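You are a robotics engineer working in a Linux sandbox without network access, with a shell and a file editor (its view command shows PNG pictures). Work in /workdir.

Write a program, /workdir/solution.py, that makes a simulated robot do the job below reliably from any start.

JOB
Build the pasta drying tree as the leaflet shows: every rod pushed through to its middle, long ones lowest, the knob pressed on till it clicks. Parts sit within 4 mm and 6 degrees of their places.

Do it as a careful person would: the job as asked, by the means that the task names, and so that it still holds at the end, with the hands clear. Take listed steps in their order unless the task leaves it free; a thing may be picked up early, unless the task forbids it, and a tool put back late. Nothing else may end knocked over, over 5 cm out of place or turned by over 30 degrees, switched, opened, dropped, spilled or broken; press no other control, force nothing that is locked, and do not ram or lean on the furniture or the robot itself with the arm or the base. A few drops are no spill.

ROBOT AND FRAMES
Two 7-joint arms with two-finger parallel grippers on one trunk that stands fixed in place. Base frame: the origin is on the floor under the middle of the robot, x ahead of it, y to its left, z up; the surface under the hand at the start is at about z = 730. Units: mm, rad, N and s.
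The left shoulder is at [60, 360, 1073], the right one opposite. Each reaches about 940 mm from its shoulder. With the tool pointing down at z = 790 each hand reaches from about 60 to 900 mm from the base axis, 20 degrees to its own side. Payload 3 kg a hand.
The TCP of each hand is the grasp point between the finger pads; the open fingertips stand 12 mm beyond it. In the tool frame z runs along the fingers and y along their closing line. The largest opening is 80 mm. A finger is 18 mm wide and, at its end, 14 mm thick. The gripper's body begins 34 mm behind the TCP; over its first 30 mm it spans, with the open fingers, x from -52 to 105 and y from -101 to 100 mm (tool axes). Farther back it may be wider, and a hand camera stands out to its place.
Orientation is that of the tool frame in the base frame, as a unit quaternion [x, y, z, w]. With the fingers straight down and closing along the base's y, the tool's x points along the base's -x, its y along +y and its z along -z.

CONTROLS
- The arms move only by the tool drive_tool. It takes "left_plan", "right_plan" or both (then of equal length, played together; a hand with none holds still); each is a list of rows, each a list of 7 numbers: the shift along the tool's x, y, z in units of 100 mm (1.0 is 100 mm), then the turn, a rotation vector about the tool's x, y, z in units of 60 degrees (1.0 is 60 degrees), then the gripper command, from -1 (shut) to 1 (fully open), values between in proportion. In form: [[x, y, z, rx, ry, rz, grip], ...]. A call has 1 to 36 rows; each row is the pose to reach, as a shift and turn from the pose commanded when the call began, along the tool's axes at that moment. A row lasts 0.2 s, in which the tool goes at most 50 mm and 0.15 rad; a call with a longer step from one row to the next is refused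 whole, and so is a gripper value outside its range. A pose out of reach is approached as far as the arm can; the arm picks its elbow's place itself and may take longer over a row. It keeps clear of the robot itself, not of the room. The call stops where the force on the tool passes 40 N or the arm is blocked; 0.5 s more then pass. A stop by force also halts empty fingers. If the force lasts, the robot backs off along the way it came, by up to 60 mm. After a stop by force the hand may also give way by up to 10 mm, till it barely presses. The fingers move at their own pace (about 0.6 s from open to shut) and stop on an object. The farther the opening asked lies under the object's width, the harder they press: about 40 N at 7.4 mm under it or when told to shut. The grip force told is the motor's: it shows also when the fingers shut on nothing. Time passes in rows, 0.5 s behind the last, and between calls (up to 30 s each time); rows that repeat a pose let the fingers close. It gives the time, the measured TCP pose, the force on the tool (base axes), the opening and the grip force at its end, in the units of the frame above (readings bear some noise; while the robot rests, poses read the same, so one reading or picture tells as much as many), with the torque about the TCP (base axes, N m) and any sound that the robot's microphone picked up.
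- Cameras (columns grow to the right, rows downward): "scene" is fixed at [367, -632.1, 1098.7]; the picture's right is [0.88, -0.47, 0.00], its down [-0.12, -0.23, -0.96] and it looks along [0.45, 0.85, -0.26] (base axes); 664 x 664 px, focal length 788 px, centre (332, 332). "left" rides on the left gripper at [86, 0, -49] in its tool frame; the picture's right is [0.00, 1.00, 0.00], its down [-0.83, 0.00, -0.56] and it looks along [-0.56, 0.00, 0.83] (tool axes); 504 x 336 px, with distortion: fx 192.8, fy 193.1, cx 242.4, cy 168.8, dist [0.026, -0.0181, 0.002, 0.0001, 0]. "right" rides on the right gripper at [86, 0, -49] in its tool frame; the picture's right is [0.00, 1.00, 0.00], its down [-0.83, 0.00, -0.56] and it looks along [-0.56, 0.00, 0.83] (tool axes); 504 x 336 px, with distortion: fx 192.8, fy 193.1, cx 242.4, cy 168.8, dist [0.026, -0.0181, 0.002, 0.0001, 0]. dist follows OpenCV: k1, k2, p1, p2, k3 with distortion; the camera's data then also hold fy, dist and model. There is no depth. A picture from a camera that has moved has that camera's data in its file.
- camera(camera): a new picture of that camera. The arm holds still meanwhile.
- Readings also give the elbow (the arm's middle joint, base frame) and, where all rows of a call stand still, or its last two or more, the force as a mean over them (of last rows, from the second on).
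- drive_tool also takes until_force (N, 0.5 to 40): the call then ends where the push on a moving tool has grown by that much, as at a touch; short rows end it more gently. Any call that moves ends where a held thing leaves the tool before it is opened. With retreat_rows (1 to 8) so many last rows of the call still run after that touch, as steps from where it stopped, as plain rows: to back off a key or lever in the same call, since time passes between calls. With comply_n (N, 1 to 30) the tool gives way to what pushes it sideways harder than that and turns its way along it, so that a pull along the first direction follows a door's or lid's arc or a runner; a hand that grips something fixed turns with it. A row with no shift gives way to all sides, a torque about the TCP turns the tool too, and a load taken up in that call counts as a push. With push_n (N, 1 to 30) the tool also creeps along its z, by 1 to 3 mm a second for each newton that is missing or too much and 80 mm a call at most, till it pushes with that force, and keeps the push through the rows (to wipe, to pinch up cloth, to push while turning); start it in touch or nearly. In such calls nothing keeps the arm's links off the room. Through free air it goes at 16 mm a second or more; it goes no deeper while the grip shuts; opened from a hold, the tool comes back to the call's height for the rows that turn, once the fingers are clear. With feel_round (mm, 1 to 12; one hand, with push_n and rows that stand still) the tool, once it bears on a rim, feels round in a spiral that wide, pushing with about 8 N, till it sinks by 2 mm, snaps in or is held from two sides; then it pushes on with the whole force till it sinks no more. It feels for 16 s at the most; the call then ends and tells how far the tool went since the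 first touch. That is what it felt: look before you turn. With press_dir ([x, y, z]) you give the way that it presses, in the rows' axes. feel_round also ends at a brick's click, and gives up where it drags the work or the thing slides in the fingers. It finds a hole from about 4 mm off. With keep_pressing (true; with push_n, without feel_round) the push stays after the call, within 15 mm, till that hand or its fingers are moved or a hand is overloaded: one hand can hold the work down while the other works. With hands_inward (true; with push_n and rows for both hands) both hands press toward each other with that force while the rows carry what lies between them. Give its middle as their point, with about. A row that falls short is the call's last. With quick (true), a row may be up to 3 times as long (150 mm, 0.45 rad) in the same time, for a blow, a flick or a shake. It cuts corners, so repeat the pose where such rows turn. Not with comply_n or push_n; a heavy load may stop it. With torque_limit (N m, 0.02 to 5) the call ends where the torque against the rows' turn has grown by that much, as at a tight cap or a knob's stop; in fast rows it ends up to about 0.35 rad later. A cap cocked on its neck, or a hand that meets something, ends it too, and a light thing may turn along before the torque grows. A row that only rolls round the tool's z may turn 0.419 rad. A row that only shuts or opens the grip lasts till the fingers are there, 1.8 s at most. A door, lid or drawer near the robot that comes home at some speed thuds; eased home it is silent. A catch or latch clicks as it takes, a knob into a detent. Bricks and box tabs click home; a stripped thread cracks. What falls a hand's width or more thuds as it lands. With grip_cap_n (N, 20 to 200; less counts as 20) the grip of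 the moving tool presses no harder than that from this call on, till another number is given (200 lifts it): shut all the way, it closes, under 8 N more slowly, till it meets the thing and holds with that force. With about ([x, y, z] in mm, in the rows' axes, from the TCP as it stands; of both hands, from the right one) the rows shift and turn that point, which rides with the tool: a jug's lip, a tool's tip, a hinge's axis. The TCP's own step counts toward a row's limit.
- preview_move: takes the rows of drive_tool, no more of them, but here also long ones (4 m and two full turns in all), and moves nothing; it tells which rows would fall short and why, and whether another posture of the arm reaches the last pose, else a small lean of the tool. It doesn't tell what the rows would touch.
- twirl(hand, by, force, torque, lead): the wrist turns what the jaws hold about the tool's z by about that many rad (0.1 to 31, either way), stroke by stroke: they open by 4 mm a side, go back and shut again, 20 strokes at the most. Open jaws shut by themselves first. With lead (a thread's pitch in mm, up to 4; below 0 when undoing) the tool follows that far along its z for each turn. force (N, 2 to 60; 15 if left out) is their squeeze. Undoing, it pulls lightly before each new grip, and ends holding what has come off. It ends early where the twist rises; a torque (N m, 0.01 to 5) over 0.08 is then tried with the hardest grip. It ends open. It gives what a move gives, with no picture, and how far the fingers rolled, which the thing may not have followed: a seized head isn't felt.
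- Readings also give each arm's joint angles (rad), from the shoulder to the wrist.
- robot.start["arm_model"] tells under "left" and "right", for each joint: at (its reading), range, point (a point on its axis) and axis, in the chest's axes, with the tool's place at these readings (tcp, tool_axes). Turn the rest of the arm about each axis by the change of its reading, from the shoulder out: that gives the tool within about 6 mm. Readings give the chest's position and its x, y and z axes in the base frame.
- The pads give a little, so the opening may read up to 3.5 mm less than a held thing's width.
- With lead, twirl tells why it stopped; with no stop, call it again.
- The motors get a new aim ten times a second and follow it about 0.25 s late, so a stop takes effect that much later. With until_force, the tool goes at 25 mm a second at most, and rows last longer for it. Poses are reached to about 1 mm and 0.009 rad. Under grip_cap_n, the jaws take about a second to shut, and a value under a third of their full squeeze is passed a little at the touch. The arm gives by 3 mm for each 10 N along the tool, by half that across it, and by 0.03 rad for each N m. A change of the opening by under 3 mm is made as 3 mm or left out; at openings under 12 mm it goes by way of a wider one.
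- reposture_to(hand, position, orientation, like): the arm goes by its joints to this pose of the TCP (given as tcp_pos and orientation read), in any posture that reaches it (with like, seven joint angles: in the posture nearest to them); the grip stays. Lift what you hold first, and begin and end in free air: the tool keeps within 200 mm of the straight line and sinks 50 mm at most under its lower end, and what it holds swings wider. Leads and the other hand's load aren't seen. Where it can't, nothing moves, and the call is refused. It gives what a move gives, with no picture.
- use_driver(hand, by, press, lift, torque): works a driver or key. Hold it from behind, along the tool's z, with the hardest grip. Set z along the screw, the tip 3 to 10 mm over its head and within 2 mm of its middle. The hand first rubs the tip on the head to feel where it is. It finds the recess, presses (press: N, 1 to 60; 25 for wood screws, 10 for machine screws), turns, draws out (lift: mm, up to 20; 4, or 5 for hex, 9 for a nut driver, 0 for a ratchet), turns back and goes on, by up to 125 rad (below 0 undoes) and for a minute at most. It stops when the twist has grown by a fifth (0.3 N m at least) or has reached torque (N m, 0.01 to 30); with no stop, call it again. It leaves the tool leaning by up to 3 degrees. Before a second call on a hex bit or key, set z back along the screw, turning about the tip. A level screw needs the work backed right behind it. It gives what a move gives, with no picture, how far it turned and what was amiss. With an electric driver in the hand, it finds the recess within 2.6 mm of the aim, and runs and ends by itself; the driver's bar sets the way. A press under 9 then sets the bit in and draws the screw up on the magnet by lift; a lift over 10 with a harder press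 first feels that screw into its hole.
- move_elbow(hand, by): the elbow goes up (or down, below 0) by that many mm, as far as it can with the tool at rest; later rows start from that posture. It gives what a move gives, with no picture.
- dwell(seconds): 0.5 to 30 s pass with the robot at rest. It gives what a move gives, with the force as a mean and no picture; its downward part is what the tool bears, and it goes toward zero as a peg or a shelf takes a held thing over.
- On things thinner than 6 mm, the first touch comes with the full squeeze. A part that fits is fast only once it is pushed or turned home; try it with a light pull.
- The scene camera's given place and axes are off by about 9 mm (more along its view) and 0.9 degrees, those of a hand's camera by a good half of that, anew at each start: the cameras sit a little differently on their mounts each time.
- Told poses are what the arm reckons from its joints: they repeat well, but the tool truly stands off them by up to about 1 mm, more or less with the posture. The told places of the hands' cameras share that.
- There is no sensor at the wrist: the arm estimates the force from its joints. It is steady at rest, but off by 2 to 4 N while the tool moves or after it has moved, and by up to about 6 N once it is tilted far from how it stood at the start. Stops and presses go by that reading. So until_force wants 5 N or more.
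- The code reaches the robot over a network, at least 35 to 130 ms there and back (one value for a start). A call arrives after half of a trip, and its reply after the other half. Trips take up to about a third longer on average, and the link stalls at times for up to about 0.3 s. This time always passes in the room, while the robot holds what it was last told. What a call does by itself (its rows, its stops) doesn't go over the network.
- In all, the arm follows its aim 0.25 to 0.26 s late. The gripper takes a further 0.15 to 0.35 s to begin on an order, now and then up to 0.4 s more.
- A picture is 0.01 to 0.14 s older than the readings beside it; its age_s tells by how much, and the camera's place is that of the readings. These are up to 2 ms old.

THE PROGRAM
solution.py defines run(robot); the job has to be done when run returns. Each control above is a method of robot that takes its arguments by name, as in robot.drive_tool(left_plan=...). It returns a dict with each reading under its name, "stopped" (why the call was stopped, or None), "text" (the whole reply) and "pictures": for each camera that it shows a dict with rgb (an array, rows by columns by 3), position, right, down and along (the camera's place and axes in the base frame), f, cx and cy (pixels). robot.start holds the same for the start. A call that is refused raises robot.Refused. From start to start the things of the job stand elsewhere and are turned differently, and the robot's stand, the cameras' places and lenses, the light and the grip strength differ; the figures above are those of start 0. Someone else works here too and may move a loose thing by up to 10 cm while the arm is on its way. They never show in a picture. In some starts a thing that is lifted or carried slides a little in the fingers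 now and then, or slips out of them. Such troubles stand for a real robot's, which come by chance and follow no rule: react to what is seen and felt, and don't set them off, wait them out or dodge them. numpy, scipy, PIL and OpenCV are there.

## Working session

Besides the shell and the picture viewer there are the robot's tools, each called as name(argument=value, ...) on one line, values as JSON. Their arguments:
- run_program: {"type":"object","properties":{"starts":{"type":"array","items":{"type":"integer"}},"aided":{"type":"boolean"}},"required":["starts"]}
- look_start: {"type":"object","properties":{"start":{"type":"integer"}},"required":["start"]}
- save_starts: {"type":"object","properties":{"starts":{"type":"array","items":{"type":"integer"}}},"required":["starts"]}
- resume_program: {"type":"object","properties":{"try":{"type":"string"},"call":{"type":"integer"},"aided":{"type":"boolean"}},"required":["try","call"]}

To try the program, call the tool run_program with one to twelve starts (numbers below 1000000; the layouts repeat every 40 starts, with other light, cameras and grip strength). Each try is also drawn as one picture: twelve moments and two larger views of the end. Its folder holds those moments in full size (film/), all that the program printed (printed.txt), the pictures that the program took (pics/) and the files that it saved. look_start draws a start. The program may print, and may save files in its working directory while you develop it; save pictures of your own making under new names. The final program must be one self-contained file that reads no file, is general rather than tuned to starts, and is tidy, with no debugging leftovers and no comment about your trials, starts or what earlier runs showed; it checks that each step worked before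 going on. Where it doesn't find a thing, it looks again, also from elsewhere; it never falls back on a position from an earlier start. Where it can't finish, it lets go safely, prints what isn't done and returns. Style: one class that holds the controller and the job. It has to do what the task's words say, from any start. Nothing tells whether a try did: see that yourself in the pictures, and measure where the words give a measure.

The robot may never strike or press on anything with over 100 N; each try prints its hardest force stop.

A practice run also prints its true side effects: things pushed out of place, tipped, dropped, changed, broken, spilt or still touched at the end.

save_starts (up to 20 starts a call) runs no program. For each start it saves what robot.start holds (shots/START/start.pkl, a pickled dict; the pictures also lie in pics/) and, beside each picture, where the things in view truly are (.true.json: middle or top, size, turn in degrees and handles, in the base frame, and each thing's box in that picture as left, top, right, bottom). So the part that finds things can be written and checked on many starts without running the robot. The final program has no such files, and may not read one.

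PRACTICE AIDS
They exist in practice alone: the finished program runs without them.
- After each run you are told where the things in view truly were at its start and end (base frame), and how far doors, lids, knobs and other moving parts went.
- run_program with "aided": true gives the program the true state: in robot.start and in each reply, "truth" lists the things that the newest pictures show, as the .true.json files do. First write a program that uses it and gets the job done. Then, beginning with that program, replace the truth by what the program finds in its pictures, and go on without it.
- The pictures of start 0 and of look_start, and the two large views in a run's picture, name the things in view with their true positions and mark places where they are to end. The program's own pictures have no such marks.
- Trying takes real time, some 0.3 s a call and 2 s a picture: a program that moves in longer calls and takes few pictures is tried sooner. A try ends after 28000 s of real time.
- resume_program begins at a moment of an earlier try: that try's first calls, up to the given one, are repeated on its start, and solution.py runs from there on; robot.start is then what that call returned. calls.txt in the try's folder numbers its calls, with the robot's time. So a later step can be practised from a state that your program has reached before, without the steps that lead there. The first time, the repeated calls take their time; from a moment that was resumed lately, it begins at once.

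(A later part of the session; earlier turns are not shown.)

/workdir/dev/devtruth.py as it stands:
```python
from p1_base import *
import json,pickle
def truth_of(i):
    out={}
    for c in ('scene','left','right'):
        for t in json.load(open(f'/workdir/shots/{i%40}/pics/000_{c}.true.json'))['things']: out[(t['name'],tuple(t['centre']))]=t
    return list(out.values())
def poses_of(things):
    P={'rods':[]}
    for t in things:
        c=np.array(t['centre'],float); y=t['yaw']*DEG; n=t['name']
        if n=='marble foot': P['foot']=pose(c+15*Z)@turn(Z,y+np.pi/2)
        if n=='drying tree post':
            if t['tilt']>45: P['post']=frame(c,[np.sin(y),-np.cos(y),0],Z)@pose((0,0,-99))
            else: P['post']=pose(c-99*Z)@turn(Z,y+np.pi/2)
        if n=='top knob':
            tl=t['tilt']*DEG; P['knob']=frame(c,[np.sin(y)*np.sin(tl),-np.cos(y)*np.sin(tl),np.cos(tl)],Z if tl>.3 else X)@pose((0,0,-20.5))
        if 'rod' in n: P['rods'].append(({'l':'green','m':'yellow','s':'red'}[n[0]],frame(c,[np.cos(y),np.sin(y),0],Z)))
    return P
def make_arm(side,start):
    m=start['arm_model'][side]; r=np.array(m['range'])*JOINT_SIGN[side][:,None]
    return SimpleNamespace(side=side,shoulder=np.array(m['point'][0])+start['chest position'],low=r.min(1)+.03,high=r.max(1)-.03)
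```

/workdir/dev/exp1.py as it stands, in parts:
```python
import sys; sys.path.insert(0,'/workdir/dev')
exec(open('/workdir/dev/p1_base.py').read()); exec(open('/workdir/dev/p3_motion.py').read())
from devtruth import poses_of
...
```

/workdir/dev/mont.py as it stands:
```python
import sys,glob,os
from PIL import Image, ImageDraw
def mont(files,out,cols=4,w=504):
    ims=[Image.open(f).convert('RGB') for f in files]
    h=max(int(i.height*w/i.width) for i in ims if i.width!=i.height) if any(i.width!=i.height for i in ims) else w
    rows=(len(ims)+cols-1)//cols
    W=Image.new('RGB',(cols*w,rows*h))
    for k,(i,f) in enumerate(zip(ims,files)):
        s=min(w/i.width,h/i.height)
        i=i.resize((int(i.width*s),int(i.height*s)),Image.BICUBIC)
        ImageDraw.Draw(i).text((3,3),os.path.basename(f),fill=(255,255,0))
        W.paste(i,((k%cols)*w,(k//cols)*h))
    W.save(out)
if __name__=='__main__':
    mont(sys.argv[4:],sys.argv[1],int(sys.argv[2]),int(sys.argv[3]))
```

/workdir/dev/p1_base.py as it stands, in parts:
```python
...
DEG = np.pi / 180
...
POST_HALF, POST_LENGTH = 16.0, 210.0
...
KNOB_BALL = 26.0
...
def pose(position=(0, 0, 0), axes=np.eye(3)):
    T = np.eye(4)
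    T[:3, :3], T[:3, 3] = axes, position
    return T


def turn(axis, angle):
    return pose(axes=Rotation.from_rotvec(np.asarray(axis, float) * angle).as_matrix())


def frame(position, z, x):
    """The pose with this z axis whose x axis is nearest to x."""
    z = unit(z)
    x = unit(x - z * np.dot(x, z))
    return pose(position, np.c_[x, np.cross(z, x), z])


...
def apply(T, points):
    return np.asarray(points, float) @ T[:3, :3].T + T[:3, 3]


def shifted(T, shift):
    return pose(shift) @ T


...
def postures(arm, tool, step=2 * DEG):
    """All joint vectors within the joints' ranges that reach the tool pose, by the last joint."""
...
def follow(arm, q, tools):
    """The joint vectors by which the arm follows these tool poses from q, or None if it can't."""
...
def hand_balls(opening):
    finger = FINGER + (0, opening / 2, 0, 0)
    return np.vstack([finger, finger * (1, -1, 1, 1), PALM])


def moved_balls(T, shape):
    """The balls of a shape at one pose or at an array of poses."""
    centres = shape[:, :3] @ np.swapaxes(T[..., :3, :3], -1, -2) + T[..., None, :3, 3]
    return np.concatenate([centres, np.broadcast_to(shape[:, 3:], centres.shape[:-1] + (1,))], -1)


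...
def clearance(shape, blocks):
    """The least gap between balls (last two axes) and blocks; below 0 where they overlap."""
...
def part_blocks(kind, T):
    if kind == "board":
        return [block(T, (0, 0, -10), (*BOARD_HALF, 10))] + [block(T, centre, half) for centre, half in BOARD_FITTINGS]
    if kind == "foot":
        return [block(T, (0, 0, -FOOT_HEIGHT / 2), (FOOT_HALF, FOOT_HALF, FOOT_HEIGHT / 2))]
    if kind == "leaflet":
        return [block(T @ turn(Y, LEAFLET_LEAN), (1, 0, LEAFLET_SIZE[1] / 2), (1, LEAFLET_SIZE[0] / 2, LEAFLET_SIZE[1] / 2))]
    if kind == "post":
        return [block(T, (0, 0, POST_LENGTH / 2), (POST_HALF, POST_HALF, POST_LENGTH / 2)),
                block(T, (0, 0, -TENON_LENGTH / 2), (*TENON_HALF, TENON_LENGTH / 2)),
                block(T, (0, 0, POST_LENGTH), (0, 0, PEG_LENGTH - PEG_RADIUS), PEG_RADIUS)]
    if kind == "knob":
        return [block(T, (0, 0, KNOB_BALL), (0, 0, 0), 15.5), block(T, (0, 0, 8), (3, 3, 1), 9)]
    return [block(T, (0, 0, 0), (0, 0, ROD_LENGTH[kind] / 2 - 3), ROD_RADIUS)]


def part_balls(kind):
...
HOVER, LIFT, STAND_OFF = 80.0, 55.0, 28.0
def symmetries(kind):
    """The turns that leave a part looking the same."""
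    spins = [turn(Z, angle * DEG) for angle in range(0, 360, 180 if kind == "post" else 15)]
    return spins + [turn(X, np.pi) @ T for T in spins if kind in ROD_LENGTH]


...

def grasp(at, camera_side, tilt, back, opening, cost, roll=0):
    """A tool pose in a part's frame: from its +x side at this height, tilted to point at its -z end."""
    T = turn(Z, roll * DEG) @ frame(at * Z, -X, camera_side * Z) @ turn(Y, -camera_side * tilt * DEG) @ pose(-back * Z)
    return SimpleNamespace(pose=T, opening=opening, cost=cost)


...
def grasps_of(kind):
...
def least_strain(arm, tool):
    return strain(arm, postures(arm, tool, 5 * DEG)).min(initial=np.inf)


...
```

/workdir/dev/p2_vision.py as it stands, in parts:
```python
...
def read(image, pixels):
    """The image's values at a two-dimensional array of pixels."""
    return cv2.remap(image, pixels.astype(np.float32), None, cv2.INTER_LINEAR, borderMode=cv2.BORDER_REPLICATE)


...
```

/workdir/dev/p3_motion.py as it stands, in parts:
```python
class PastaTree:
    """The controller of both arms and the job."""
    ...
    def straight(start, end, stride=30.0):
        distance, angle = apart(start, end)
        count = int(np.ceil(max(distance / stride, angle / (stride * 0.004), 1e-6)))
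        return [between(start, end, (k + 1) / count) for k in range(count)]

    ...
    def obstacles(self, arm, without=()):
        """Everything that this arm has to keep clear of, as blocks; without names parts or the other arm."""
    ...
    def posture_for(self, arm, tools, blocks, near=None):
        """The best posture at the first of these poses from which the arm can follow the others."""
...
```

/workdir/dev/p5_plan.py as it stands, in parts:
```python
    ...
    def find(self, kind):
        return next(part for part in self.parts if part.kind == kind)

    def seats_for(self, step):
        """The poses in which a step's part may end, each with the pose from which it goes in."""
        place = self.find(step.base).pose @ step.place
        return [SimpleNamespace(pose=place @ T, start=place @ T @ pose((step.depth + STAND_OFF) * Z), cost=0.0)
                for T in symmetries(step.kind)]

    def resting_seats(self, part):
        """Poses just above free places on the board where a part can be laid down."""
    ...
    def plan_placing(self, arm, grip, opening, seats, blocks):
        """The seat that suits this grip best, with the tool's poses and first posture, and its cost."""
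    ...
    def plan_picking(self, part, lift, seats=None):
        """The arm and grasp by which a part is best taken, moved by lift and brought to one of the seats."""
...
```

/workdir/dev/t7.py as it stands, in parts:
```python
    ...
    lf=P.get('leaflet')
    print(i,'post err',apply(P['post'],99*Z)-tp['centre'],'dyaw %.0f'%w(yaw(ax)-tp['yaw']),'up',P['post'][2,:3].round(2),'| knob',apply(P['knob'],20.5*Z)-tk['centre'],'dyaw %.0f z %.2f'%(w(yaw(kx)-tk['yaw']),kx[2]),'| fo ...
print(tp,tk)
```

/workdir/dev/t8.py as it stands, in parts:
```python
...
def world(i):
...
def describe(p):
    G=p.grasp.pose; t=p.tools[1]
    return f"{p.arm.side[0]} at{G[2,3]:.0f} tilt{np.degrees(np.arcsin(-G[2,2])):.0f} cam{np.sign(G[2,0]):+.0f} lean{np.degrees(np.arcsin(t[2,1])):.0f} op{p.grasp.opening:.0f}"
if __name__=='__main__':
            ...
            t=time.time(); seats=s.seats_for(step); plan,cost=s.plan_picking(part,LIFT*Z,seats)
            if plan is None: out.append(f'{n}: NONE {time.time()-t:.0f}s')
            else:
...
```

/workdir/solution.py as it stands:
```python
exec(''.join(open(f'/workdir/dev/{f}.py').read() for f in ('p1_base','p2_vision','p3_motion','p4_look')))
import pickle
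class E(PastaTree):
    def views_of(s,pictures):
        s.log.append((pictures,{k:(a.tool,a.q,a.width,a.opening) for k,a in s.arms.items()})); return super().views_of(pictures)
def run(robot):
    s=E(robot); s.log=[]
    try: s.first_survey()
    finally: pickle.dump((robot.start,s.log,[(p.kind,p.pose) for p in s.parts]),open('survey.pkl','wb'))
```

```bash
cd /workdir/dev && (timeout 550 python3 t8.py "range(0,20)" 0,7 > /tmp/a.txt & timeout 550 python3 t8.py "range(20,40)" 0,7 > /tmp/b.txt; wait; cat /tmp/a.txt /tmp/b.txt)
```

```text
0 0: NONE 1s | 7: l at26 tilt-0 cam-1 lean-0 op49 >az-42 dn-0 c3.2/1.0 1s
1 0: l at110 tilt-0 cam+1 lean1 op50 >az2 dn-0 c2.9/1.7 1s | 7: l at26 tilt-0 cam-1 lean-0 op49 >az-43 dn-0 c3.3/1.0 1s
2 0: l at111 tilt15 cam+1 lean-10 op54 >az11 dn15 c2.1/0.5 0s | 7: l at26 tilt-10 cam+1 lean0 op41 >az-59 dn-10 c9.0/4.2 1s
3 0: l at136 tilt30 cam+1 lean-0 op50 >az6 dn30 c1.7/0.4 0s | 7: NONE 2s
4 0: NONE 1s | 7: l at26 tilt-0 cam+1 lean1 op49 >az47 dn-0 c3.5/0.9 1s
5 0: l at136 tilt15 cam+1 lean1 op50 >az0 dn15 c4.3/0.6 1s | 7: l at27 tilt10 cam-1 lean-1 op49 >az-60 dn10 c3.3/1.0 1s
6 0: l at110 tilt-0 cam+1 lean0 op50 >az3 dn-0 c2.0/1.1 0s | 7: l at27 tilt10 cam+1 lean1 op49 >az-87 dn10 c2.9/0.4 1s
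7 0: l at135 tilt-0 cam+1 lean-1 op50 >az1 dn-0 c2.4/0.9 0s | 7: l at27 tilt10 cam+1 lean-0 op49 >az-89 dn10 c2.4/0.4 1s
8 0: l at135 tilt-0 cam+1 lean0 op50 >az-3 dn-0 c7.8/1.8 2s | 7: l at27 tilt10 cam+1 lean1 op49 >az-93 dn10 c2.8/0.4 1s
9 0: l at85 tilt-0 cam+1 lean1 op50 >az1 dn-0 c6.6/0.9 1s | 7: l at27 tilt10 cam+1 lean0 op49 >az-89 dn10 c2.8/0.4 1s
10 0: NONE 1s | 7: l at27 tilt10 cam+1 lean-1 op49 >az-88 dn10 c2.8/0.4 1s
11 0: NONE 1s | 7: l at27 tilt10 cam+1 lean-1 op49 >az-90 dn10 c3.2/0.4 1s
12 0: NONE 1s | 7: l at27 tilt10 cam+1 lean0 op49 >az-91 dn10 c2.8/0.4 1s
13 0: l at109 tilt-15 cam+1 lean0 op50 >az2 dn-15 c5.2/1.4 1s | 7: l at27 tilt10 cam+1 lean-1 op41 >az-88 dn10 c4.4/0.6 1s
14 0: NONE 1s | 7: NONE 1s
15 0: NONE 1s | 7: l at27 tilt10 cam+1 lean1 op49 >az-92 dn10 c3.2/0.4 1s
16 0: l at110 tilt-0 cam+1 lean0 op50 >az3 dn-0 c2.0/0.8 0s | 7: l at27 tilt10 cam+1 lean0 op49 >az-87 dn10 c3.1/0.4 1s
17 0: l at110 tilt-0 cam+1 lean0 op50 >az-1 dn-0 c2.5/1.0 0s | 7: NONE 1s
18 0: l at85 tilt-0 cam+1 lean0 op50 >az2 dn-0 c2.4/0.8 0s | 7: l at27 tilt10 cam+1 lean-0 op49 >az-88 dn10 c3.1/0.4 1s
19 0: NONE 1s | 7: l at27 tilt10 cam+1 lean0 op49 >az-91 dn10 c3.0/0.4 1s
20 0: l at110 tilt-0 cam+1 lean0 op50 >az-3 dn-0 c2.0/0.9 0s | 7: l at27 tilt10 cam+1 lean-1 op49 >az-93 dn10 c3.2/0.4 1s
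21 0: l at109 tilt-15 cam+1 lean0 op50 >az-3 dn-15 c5.8/1.4 1s | 7: l at26 tilt-0 cam+1 lean-0 op49 >az-63 dn-0 c3.5/0.9 1s
22 0: l at110 tilt-0 cam+1 lean0 op50 >az-1 dn-0 c2.3/1.1 0s | 7: l at27 tilt20 cam+1 lean-1 op49 >az-91 dn20 c4.8/0.5 1s
23 0: NONE 1s | 7: l at26 tilt-0 cam-1 lean-0 op49 >az-49 dn-0 c3.7/1.1 1s
24 0: l at109 tilt-15 cam+1 lean0 op50 >az-3 dn-15 c3.9/1.4 1s | 7: l at27 tilt10 cam+1 lean1 op49 >az-93 dn10 c3.2/0.4 1s
25 0: l at86 tilt15 cam+1 lean0 op50 >az2 dn15 c2.9/0.7 0s | 7: l at27 tilt10 cam+1 lean0 op49 >az-88 dn10 c3.7/0.4 1s
26 0: l at135 tilt-0 cam+1 lean0 op50 >az-0 dn-0 c2.5/1.0 0s | 7: l at27 tilt10 cam+1 lean-0 op49 >az-90 dn10 c3.1/0.4 1s
27 0: l at61 tilt15 cam+1 lean0 op50 >az-3 dn15 c4.0/0.8 1s | 7: l at25 tilt-10 cam+1 lean0 op49 >az-63 dn-10 c7.0/3.9 1s
28 0: l at160 tilt-0 cam+1 lean0 op50 >az-3 dn-0 c4.3/1.4 1s | 7: l at27 tilt10 cam+1 lean1 op49 >az-93 dn10 c3.4/0.5 1s
29 0: l at110 tilt-0 cam+1 lean0 op50 >az-2 dn-0 c2.1/0.9 0s | 7: l at26 tilt-0 cam+1 lean-0 op49 >az-62 dn-0 c3.5/0.9 1s
30 0: l at186 tilt15 cam+1 lean0 op50 >az-1 dn15 c5.6/0.7 1s | 7: l at27 tilt10 cam+1 lean-1 op49 >az-91 dn10 c3.2/0.4 1s
31 0: NONE 1s | 7: l at27 tilt10 cam+1 lean-0 op49 >az-93 dn10 c3.2/0.4 1s
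32 0: l at110 tilt-0 cam+1 lean0 op50 >az-1 dn-0 c2.1/1.0 0s | 7: l at25 tilt-10 cam+1 lean1 op49 >az-61 dn-10 c7.2/3.9 2s
33 0: l at135 tilt-0 cam+1 lean0 op50 >az4 dn-0 c2.5/0.8 0s | 7: l at26 tilt-0 cam+1 lean-0 op49 >az49 dn-0 c3.3/0.9 1s
34 0: l at110 tilt-0 cam+1 lean0 op50 >az-3 dn-0 c3.6/2.5 1s | 7: l at27 tilt10 cam+1 lean0 op49 >az-93 dn10 c3.3/0.4 1s
35 0: NONE 1s | 7: l at27 tilt10 cam+1 lean0 op49 >az-91 dn10 c3.0/0.4 1s
36 0: l at110 tilt-0 cam+1 lean0 op50 >az4 dn-0 c2.7/1.5 1s | 7: l at29 tilt50 cam-1 lean-0 op49 >az-86 dn50 c4.7/0.4 2s
37 0: l at136 tilt30 cam+1 lean0 op42 >az-0 dn30 c7.2/0.6 2s | 7: l at27 tilt10 cam+1 lean-1 op49 >az-90 dn10 c3.3/0.4 1s
38 0: l at110 tilt-0 cam+1 lean0 op50 >az-4 dn-0 c2.5/1.4 1s | 7: l at27 tilt10 cam+1 lean0 op49 >az-94 dn10 c3.1/0.4 1s
39 0: l at110 tilt-0 cam+1 lean0 op50 >az-3 dn-0 c3.6/1.3 0s | 7: l at27 tilt10 cam+1 lean15 op49 >az-93 dn10 c2.1/0.4 1s
```

```bash
cd /workdir/dev && cat > t9.py <<'E'
from t8 import *
for i in (0,4,10,11,12,14,15,19,23,31,35):
    s=world(i); part=s.find('post'); F=s.find('foot').pose; arm=s.arms['left']
    c=apply(part.pose,99*Z); ax=part.pose[:3,2]
    blocks=s.obstacles(arm,(part,s.arms['right'])); own=part_blocks('post',part.pose); seats=s.seats_for(STEPS[0])
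    rows=[]
    for T in part.pose@symmetries('post'):
        for g in grasps_of('post'):
            tool=T@g.pose
            if tool[2,2]>-.3: continue
            for arm in s.arms.values():
                b=least_strain(arm,tool)
                if b<np.inf:
                    sh=moved_balls(tool,hand_balls(g.opening)); rows.append((min(clearance(sh,blocks),clearance(sh,own)+6),b,arm,g,tool))
    ok=[r for r in rows if r[0]>.3]
    pl=[s.plan_placing(r[2],r[3].pose,r[3].opening,seats,blocks)[1] for r in ok[:200]]
    pf=[s.posture_for(r[2],[r[4]@pose(-80*Z),r[4],shifted(r[4],55*Z)],blocks)[1] for r in ok[:200]]
    print(i,'c',c.round(),'rel',(c-F[:3,3]).round()[:2],'yaw %.0f'%np.degrees(np.arctan2(ax[1],ax[0])),'d %.0f'%np.hypot(*(c-s.arms['left'].shoulder)[:2]),'reach',len(rows),'clear',len(ok),'bestgap %.0f'%max([r[0] for r in rows],default=-99),'seat',np.isfinite(pl).sum(),'follow',np.isfinite(pf).sum(), 'leans',sorted({round(np.degrees(np.arcsin(r[4][2,1]))/10) for r in ok}))
print(s.arms['left'].low,s.arms['left'].high)
E
timeout 550 python3 t9.py
```

```text
0 c [934. 277. 747.] rel [176.  80.] yaw -88 d 878 reach 84 clear 0 bestgap -13 seat 0 follow 0 leans []
4 c [878. 205. 758.] rel [127. 126.] yaw -86 d 833 reach 394 clear 0 bestgap 0 seat 0 follow 0 leans []
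10 c [901. 295. 758.] rel [113. 138.] yaw -67 d 844 reach 302 clear 4 bestgap 4 seat 0 follow 4 leans [0]
11 c [870. 211. 758.] rel [127.  65.] yaw -97 d 823 reach 530 clear 0 bestgap 0 seat 0 follow 0 leans []
12 c [884. 103. 758.] rel [124.  98.] yaw 94 d 863 reach 408 clear 0 bestgap -1 seat 0 follow 0 leans []
14 c [891. 196. 758.] rel [106.  66.] yaw 84 d 847 reach 420 clear 0 bestgap -6 seat 0 follow 0 leans []
15 c [903. 353. 758.] rel [111. 250.] yaw -102 d 843 reach 470 clear 0 bestgap -5 seat 0 follow 0 leans []
19 c [909. 247. 758.] rel [131. 122.] yaw 86 d 856 reach 356 clear 0 bestgap -6 seat 0 follow 0 leans []
23 c [867. 162. 758.] rel [125. 123.] yaw -103 d 831 reach 446 clear 0 bestgap 0 seat 0 follow 0 leans []
31 c [852.  96. 758.] rel [109.  28.] yaw -83 d 835 reach 376 clear 0 bestgap -4 seat 0 follow 0 leans []
35 c [875. 390. 758.] rel [120. 165.] yaw -64 d 815 reach 444 clear 18 bestgap 4 seat 0 follow 18 leans [0]
[-2.82 -1.69 -2.82  0.14 -2.82 -0.54 -2.04] [2.82 1.69 2.82 3.   2.82 3.08 3.61]
```

```bash
cd /workdir/dev && python3 - <<'E'
p='p1_base.py'; s=open(p).read()
a=s.index('    if kind == "post":\n        return [grasp(at, side, tilt, 2'); b=s.index('    if kind == "knob":\n        return [grasp(KNOB_BALL')
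s=s[:a]+'''    if kind == "post":
        square = itertools.product([0], (2, 7), (9, 5))
        leaning = itertools.product((-27, -23, -17, -10, 10, 17, 23, 27), (8, 12, 15), [4])
        return [grasp(at, side, tilt, back, 2 * POST_HALF + 0.4 * abs(lean) + 2 * slack, roll=face + lean,
                      cost=((at - 105) / 45) ** 2 + ((tilt - 15) / 40) ** 2 + (side < 0) * 0.3
                      + abs(lean) / 7 + (back / 8) ** 2 + (9 - slack) / 4)
                for at, side, tilt, face, (lean, back, slack) in itertools.product(
                    (40, 62, 84, 106, 130, 155, 185), (1, -1), range(-30, 61, 15), (0, 90), [*square, *leaning])]
'''+s[b:]
open(p,'w').write(s)
s=open('t8.py').read()
s=s.replace("op{p.grasp.opening:.0f}\"","back{-(G[:3,2]@(G[:3,3]*(1,1,0)))/(1-G[2,2]**2):.0f} q4 {follow(p.arm,p.q,PastaTree.straight(*p.tools[:2]))[-1][3]:.2f}\"")
s=s.replace("            if plan is None: out.append(f'{n}: NONE {time.time()-t:.0f}s')","""            if plan is None or cost>9:
                t1=time.time()-t; rs=s.resting_seats(part); t2=time.time()-t; p2,c2=s.plan_picking(part,LIFT*Z,rs)
                out.append(f'{n}: RELOC {p2 and describe(p2)} c{c2:.1f} {t1:.0f}/{t2:.0f}/{time.time()-t:.0f}s')
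            if plan is None: pass""")
open('t8.py','w').write(s)
E
(timeout 550 python3 t8.py "(0,4,10,11,12,8)" 0 > /tmp/a.txt & timeout 550 python3 t8.py "(14,15,19,23,31,35)" 0 > /tmp/b.txt; wait; cat /tmp/a.txt /tmp/b.txt)
```

```text
0 0: RELOC None cinf 2/2/4s
4 0: l at84 tilt-0 cam+1 lean-11 back8 q4 0.70 >az12 dn-0 c9.0/0.6 2s
10 0: RELOC l at58 tilt-30 cam+1 lean-1 back7 q4 0.71 c10.0 3/3/7s | 0: l at104 tilt-15 cam+1 lean-11 back8 q4 0.67 >az12 dn-15 c11.4/0.8 7s
11 0: l at106 tilt-0 cam+1 lean-11 back8 q4 0.84 >az10 dn-0 c7.2/0.7 1s
12 0: RELOC l at161 tilt30 cam+1 lean10 back12 q4 0.73 c15.1 2/2/12s | 0: l at161 tilt30 cam+1 lean10 back12 q4 0.73 >az-11 dn30 c10.5/0.5 12s
8 0: l at130 tilt-0 cam+1 lean0 back7 q4 0.72 >az-3 dn-0 c6.2/1.7 1s
14 0: RELOC l at130 tilt-0 cam+1 lean17 back15 q4 0.83 c11.2 3/4/6s | 0: l at126 tilt-15 cam+1 lean17 back15 q4 0.70 >az-12 dn-15 c14.4/2.1 6s
15 0: RELOC l at106 tilt-0 cam+1 lean-17 back15 q4 0.87 c11.5 2/2/6s | 0: l at106 tilt-0 cam+1 lean-17 back12 q4 0.85 >az15 dn-0 c9.8/0.6 6s
19 0: RELOC l at130 tilt-0 cam+1 lean17 back15 q4 0.61 c14.8 2/3/7s | 0: l at106 tilt-0 cam+1 lean23 back15 q4 0.89 >az-24 dn-0 c14.9/2.7 7s
23 0: RELOC l at106 tilt-0 cam+1 lean-10 back12 q4 0.67 c10.5 2/2/8s | 0: l at106 tilt-0 cam+1 lean-17 back12 q4 0.99 >az13 dn-0 c9.0/0.6 8s
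31 0: RELOC l at36 tilt-30 cam+1 lean0 back7 q4 0.87 c10.5 3/3/7s
35 0: l at84 tilt-0 cam+1 lean-10 back8 q4 0.91 >az9 dn-0 c7.9/1.0 2s
```

```bash
cd /workdir/dev && cat > t9.py <<'E'
from t8 import *
i=int(sys.argv[1])
s=world(i); part=s.find('post'); F=s.find('foot').pose; arm=s.arms['left']
print(part.pose, [(p.kind,p.pose[:3,3].round()) for p in s.parts[:3]])
blocks=s.obstacles(arm,(part,s.arms['right'])); own=part_blocks('post',part.pose)
P=frame(part.pose[:3,3],part.pose[:3,2],Z)
rows=[]
for at,side,lean,skew,tilt,back in itertools.product((-12,20,60,100,140,190),(1,-1),range(-30,31,5),range(-30,31,10),range(-45,46,15),(4,8,12,15)):
    tool=P@pose(at*Z)@turn(X,skew*DEG)@turn(Z,lean*DEG)@frame(0*Z,-X,side*Z)@turn(Y,-side*tilt*DEG)@pose(-back*Z)
    if tool[0,2]<0.15: continue
    mis=np.degrees(np.arccos(abs(tool[:3,1]@P[:3,1])))
    if mis>32: continue
    q=postures(arm,tool,3*DEG)
    if not len(q): continue
    for op in (44,50,56,62):
        sh=moved_balls(tool,hand_balls(op))
        if clearance(sh,own)>1.5: break
    else: continue
    g=[clearance(sh,[b]) for b in blocks]
    rows.append((mis,at,side,lean,skew,tilt,back,op,min(g),np.argmin(g),q[:,3].max()))
rows=np.array(rows); print(len(rows))
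ok=rows[rows[:,8]>0]; print(len(ok)); print('mis at side lean skew tilt back op gap which q4'); print(ok[np.argsort(ok[:,0])][:14]); print(ok[np.argsort(-ok[:,-1])][:5])
l=rows[rows[:,4]==0]; print(l[np.argsort(-l[:,8])][:6])
E
timeout 550 python3 t9.py 0
```

```text
[[ -1.     0.02   0.03 930.89]
 [ -0.03  -0.    -1.   375.55]
 [ -0.02  -1.     0.   746.55]
 [  0.     0.     0.     1.  ]] [('board', array([759., 187., 742.])), ('foot', array([758., 197., 772.])), ('leaflet', array([995.,  86., 730.]))]
459
0
mis at side lean skew tilt back op gap which q4
[]
[]
[[ 25.   -12.     1.    25.     0.     0.    15.    44.    -2.39   1.     0.66]
 [ 25.   -12.    -1.    25.     0.     0.    15.    44.    -2.39   1.     0.66]
 [ 25.    20.     1.    25.     0.     0.    15.    44.    -3.09   1.     0.64]
 [ 25.    20.    -1.    25.     0.     0.    15.    44.    -3.09   1.     0.64]
 [ 25.   -12.     1.    25.     0.     0.    12.    44.    -3.56   1.     0.6 ]
 [ 25.   -12.    -1.    25.     0.     0.    12.    44.    -3.56   1.     0.6 ]]
```

```bash
cd /workdir && ls runs/017_start40/pics | head -20; python3 dev/mont.py dev/v/m.png 2 500 $(ls runs/017_start40/pics/*left.png | tail -3) runs/017_start40/pics/$(ls runs/017_start40/pics | grep scene.png | tail -1); ls dev/v | head -3
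```

```text
000_left.json
000_left.png
000_right.json
000_right.png
000_scene.json
000_scene.png
002_left.json
002_left.png
006_left.json
006_left.png
011_left.json
011_left.png
015_right.json
015_right.png
018_right.json
018_right.png
021_right.json
021_right.png
022_scene.json
022_scene.png
a.png
b.png
cal36.pkl
```

```bash
cd /workdir && python3 dev/mont.py dev/v/m.png 2 600 runs/017_start40/pics/002_left.png runs/017_start40/pics/006_left.png runs/017_start40/pics/011_left.png runs/017_start40/pics/022_scene.png
```

```text
(no output)
```

View /workdir/dev/v/m.png

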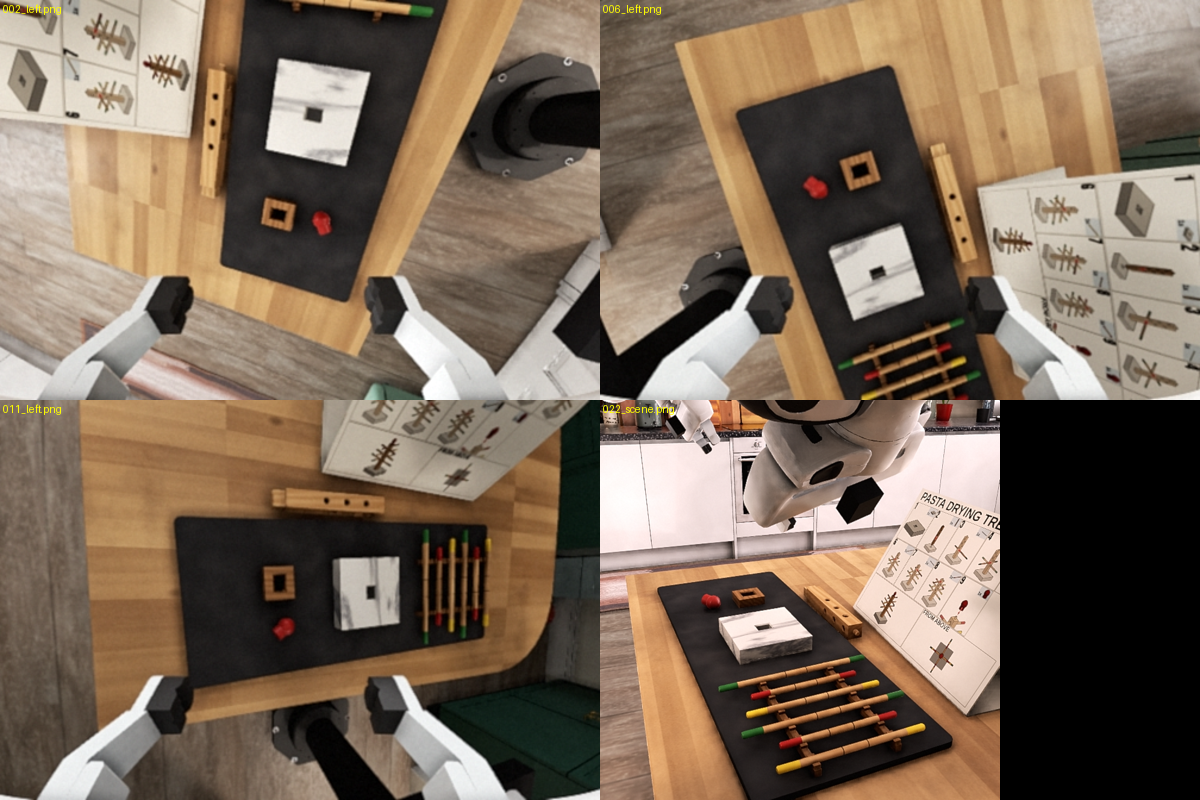

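```bash
cd /workdir/dev && python3 - <<'E'
p='p1_base.py'; s=open(p).read()
a=s.index('def grasp(at'); b=s.index('    if kind == "knob":\n        return [grasp(KNOB_BALL')
s=s[:a]+'''def grasp(at, camera_side, tilt, back, opening, cost, section=np.eye(4)):
    """A tool pose in a part's frame: from the section's +x side at this height, tilted to point at the -z end."""
    T = section @ frame(at * Z, -X, camera_side * Z) @ turn(Y, -camera_side * tilt * DEG) @ pose(-back * Z)
    return SimpleNamespace(pose=T, opening=opening, cost=cost)


def post_sections():
    """Ways of the jaws round the post's square: pose, how far the tool stands back, opening and cost.

    At the end of its reach the hand has to lean; then one fingertip meets a face, and the other pad
    overlaps the far upper edge.
    """
    sections = [(np.eye(4), back, 2 * (POST_HALF + slack), (back / 8) ** 2 + (9 - slack) / 4) for back in (2, 7) for slack in (9, 5)]
    for lean, overlap, way in itertools.product(np.array((8, 13, 17, 20, 23, 26)) * DEG, (2, 4.5, 8, 12), (1, -1)):
        cos, sin = np.cos(lean), np.sin(lean)
        tip = np.array((POST_HALF + 2, POST_HALF - (overlap + (2 * POST_HALF + 2) * sin) / cos))
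        near, far = tip @ (cos, -sin), POST_HALF * (cos + sin) + 3
        section = turn(Z, way * lean) @ pose(way * (near - far) / 2 * Y)
        sections.append((section, 12 + tip @ (sin, cos), near + far, 1 + 8 * lean + 12 / overlap))
    return sections


@functools.cache
def grasps_of(kind):
    if kind == "post":
        return [grasp(at, side, tilt, back, opening, cost + ((at - 105) / 45) ** 2 + ((tilt - 15) / 40) ** 2 + (side < 0) * 0.3,
                      turn(Z, face * DEG) @ section)
                for k, (section, back, opening, cost) in enumerate(post_sections())
                for at, side, tilt, face in itertools.product(
                    (18, 40, 62, 84, 106, 130, 155, 185), (1, -1), range(-30, 61, 15) if k < 4 else (-15, 0, 15), (0, 90))]
'''+s[b:]
open(p,'w').write(s)
E
(timeout 550 python3 t8.py "(0,4,10,11,12,8)" 0 > /tmp/a.txt & timeout 550 python3 t8.py "(14,15,19,23,31,35)" 0 > /tmp/b.txt; wait; cat /tmp/a.txt /tmp/b.txt)
```

```text
0 0: RELOC l at18 tilt-0 cam+1 lean-27 back17 q4 0.72 c26.2 2/3/4s
4 0: l at84 tilt-0 cam+1 lean-14 back12 q4 0.84 >az15 dn-0 c7.0/0.6 1s
10 0: RELOC l at58 tilt-15 cam-1 lean9 back14 q4 0.91 c8.6 2/3/8s | 0: l at84 tilt-0 cam+1 lean-18 back15 q4 0.84 >az19 dn-0 c9.7/0.6 8s
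11 0: l at106 tilt-0 cam+1 lean-14 back12 q4 0.95 >az13 dn-0 c5.8/0.6 1s
12 0: RELOC l at134 tilt15 cam+1 lean17 back15 q4 0.84 c12.5 2/2/15s | 0: l at158 tilt15 cam+1 lean13 back12 q4 0.78 >az-14 dn15 c9.6/1.7 15s
8 0: l at130 tilt-0 cam+1 lean0 back7 q4 0.72 >az-3 dn-0 c6.2/1.7 2s
14 0: RELOC l at130 tilt-0 cam+1 lean17 back15 q4 0.79 c9.1 3/4/6s | 0: l at126 tilt-15 cam+1 lean20 back14 q4 0.80 >az-15 dn-15 c12.2/1.8 6s
15 0: l at110 tilt15 cam+1 lean-17 back15 q4 0.90 >az15 dn15 c7.3/0.5 1s
19 0: RELOC l at130 tilt-0 cam+1 lean20 back14 q4 0.74 c12.0 3/3/9s | 0: l at106 tilt-0 cam+1 lean23 back16 q4 0.86 >az-24 dn-0 c12.3/2.7 9s
23 0: l at106 tilt-0 cam+1 lean-13 back12 q4 0.82 >az9 dn-0 c6.7/0.6 1s
31 0: RELOC l at36 tilt-15 cam+1 lean-8 back14 q4 1.02 c10.1 3/3/11s | 0: l at125 tilt-15 cam+1 lean-13 back19 q4 0.78 >az10 dn-15 c11.8/0.8 11s
35 0: l at84 tilt-0 cam+1 lean-13 back12 q4 0.99 >az12 dn-0 c6.7/0.8 2s
```

```bash
cd /workdir
tail -22 runs/014_start36/solution.py | cut -c1-220; cut -c1-260 runs/014_start36/printed.txt | tail -32
```

```text
exec(open('/workdir/dev/exp1.py').read())
def run(robot):
    st=pickle.load(open('/workdir/shots/36/start.pkl','rb')); robot.start.setdefault('arm_model',st['arm_model'])
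    s=E(robot); L,R=s.arms['left'],s.arms['right']; L.opening=0
    H=L.aim
    for h in (2,4,6,8,10,12,14,16):
        s.line(L,shifted(H,-h*Z),4); s.say(f'h{h}',L)
        o=s.pic('right'); print([(t['centre'],t['yaw'],t['tilt']) for t in o['truth'] if 'knob' in t['name']], o['text'][:200] if h==2 else '')
        if s.reply['stopped']: break
    s.line(L,shifted(H,8*Z),4); s.say('up',L)
    for h in (10,12,14,16):
        s.line(L,shifted(H,h*Z),4); s.say(f'up{h}',L)
        o=s.pic('right'); print([(t['centre'],t['yaw'],t['tilt']) for t in o['truth'] if 'knob' in t['name'] or 'post' in t['name']])
h2 t 81.5 err [-0.4 -0.3  1. ] at [ 726.2  211.6 1009.1] F [ 2.   0.8 17.4] w 29.4 28.0 None ['heard: snap']
[([727.0, 211.0, 1003.0], 153.0, 0)] taken
h4 t 82.3 err [-0.4 -0.4  3. ] at [ 726.2  211.5 1009.1] F [ 2.  1. 21.] w 29.4 27.9 None []
[([727.0, 211.0, 1003.0], 153.0, 0)] 
h6 t 83.1 err [-0.3 -0.6  5. ] at [ 726.3  211.3 1009.1] F [ 1.7  1.3 24.5] w 29.4 28.1 None []
[([727.0, 211.0, 1003.0], 153.0, 0)] 
h8 t 83.9 err [-0.1 -0.3  5.2] at [ 726.5  211.6 1007.3] F [ 0.8  1.6 24.8] w 29.4 27.7 None []
[([727.0, 211.0, 1003.0], 153.0, 0)] 
h10 t 84.7 err [-0.5 -0.5  5. ] at [ 726.1  211.4 1005.1] F [ 0.5  1.7 25.2] w 29.4 27.9 None []
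[([727.0, 211.0, 1003.0], 153.0, 0)] 
h12 t 85.7 err [-0.4  0.2  3.7] at [ 726.2  212.1 1001.8] F [ 0.3  2.  23. ] w 29.4 28.3 None []
[([727.0, 211.0, 1003.0], 152.0, 0)] 
h14 t 86.5 err [-0.5 -0.   3.1] at [726.1 211.9 999.2] F [ 0.   1.7 22.7] w 29.7 28.5 None []
[([727.0, 211.0, 1003.0], 152.0, 0)] 
h16 t 87.3 err [-0.4  0.   3.7] at [726.2 211.9 997.8] F [ 0.6  1.3 23.1] w 29.4 28.1 None []
[([727.0, 211.0, 1003.0], 152.0, 0)] 
up t 89.1 err [-0.6  0.7 -9.3] at [ 726.   212.6 1008.8] F [ 0.3  1.1 -1. ] w 29.4 28.1 None []
up10 t 89.8 err [-0.4  0.7 -8.5] at [ 726.2  212.6 1011.6] F [ 0.2  1.1 -0.9] w 29.4 27.6 None []
[([727.0, 211.0, 885.0], 94.0, 0), ([727.0, 212.0, 1016.0], 151.0, 0)]
up12 t 90.7 err [-0.4  0.8 -8.9] at [ 726.2  212.7 1013.2] F [ 0.1  1.3 -0.3] w 29.4 27.9 None []
[([727.0, 211.0, 886.0], 94.0, 0), ([727.0, 212.0, 1018.0], 151.0, 0)]
up14 t 91.5 err [-0.3  0.5 -8.5] at [ 726.3  212.4 1015.6] F [-0.2  1.1 -0.3] w 29.4 28.5 None []
[([727.0, 211.0, 889.0], 94.0, 0), ([727.0, 212.0, 1020.0], 151.0, 0)]
up16 t 92.2 err [-0.2  0.4 -8.7] at [ 726.4  212.3 1017.4] F [-0.4  1.  -0.7] w 29.4 27.6 None []
[([727.0, 211.0, 890.0], 94.0, 0), ([727.0, 212.0, 1022.0], 151.0, 0)]
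```

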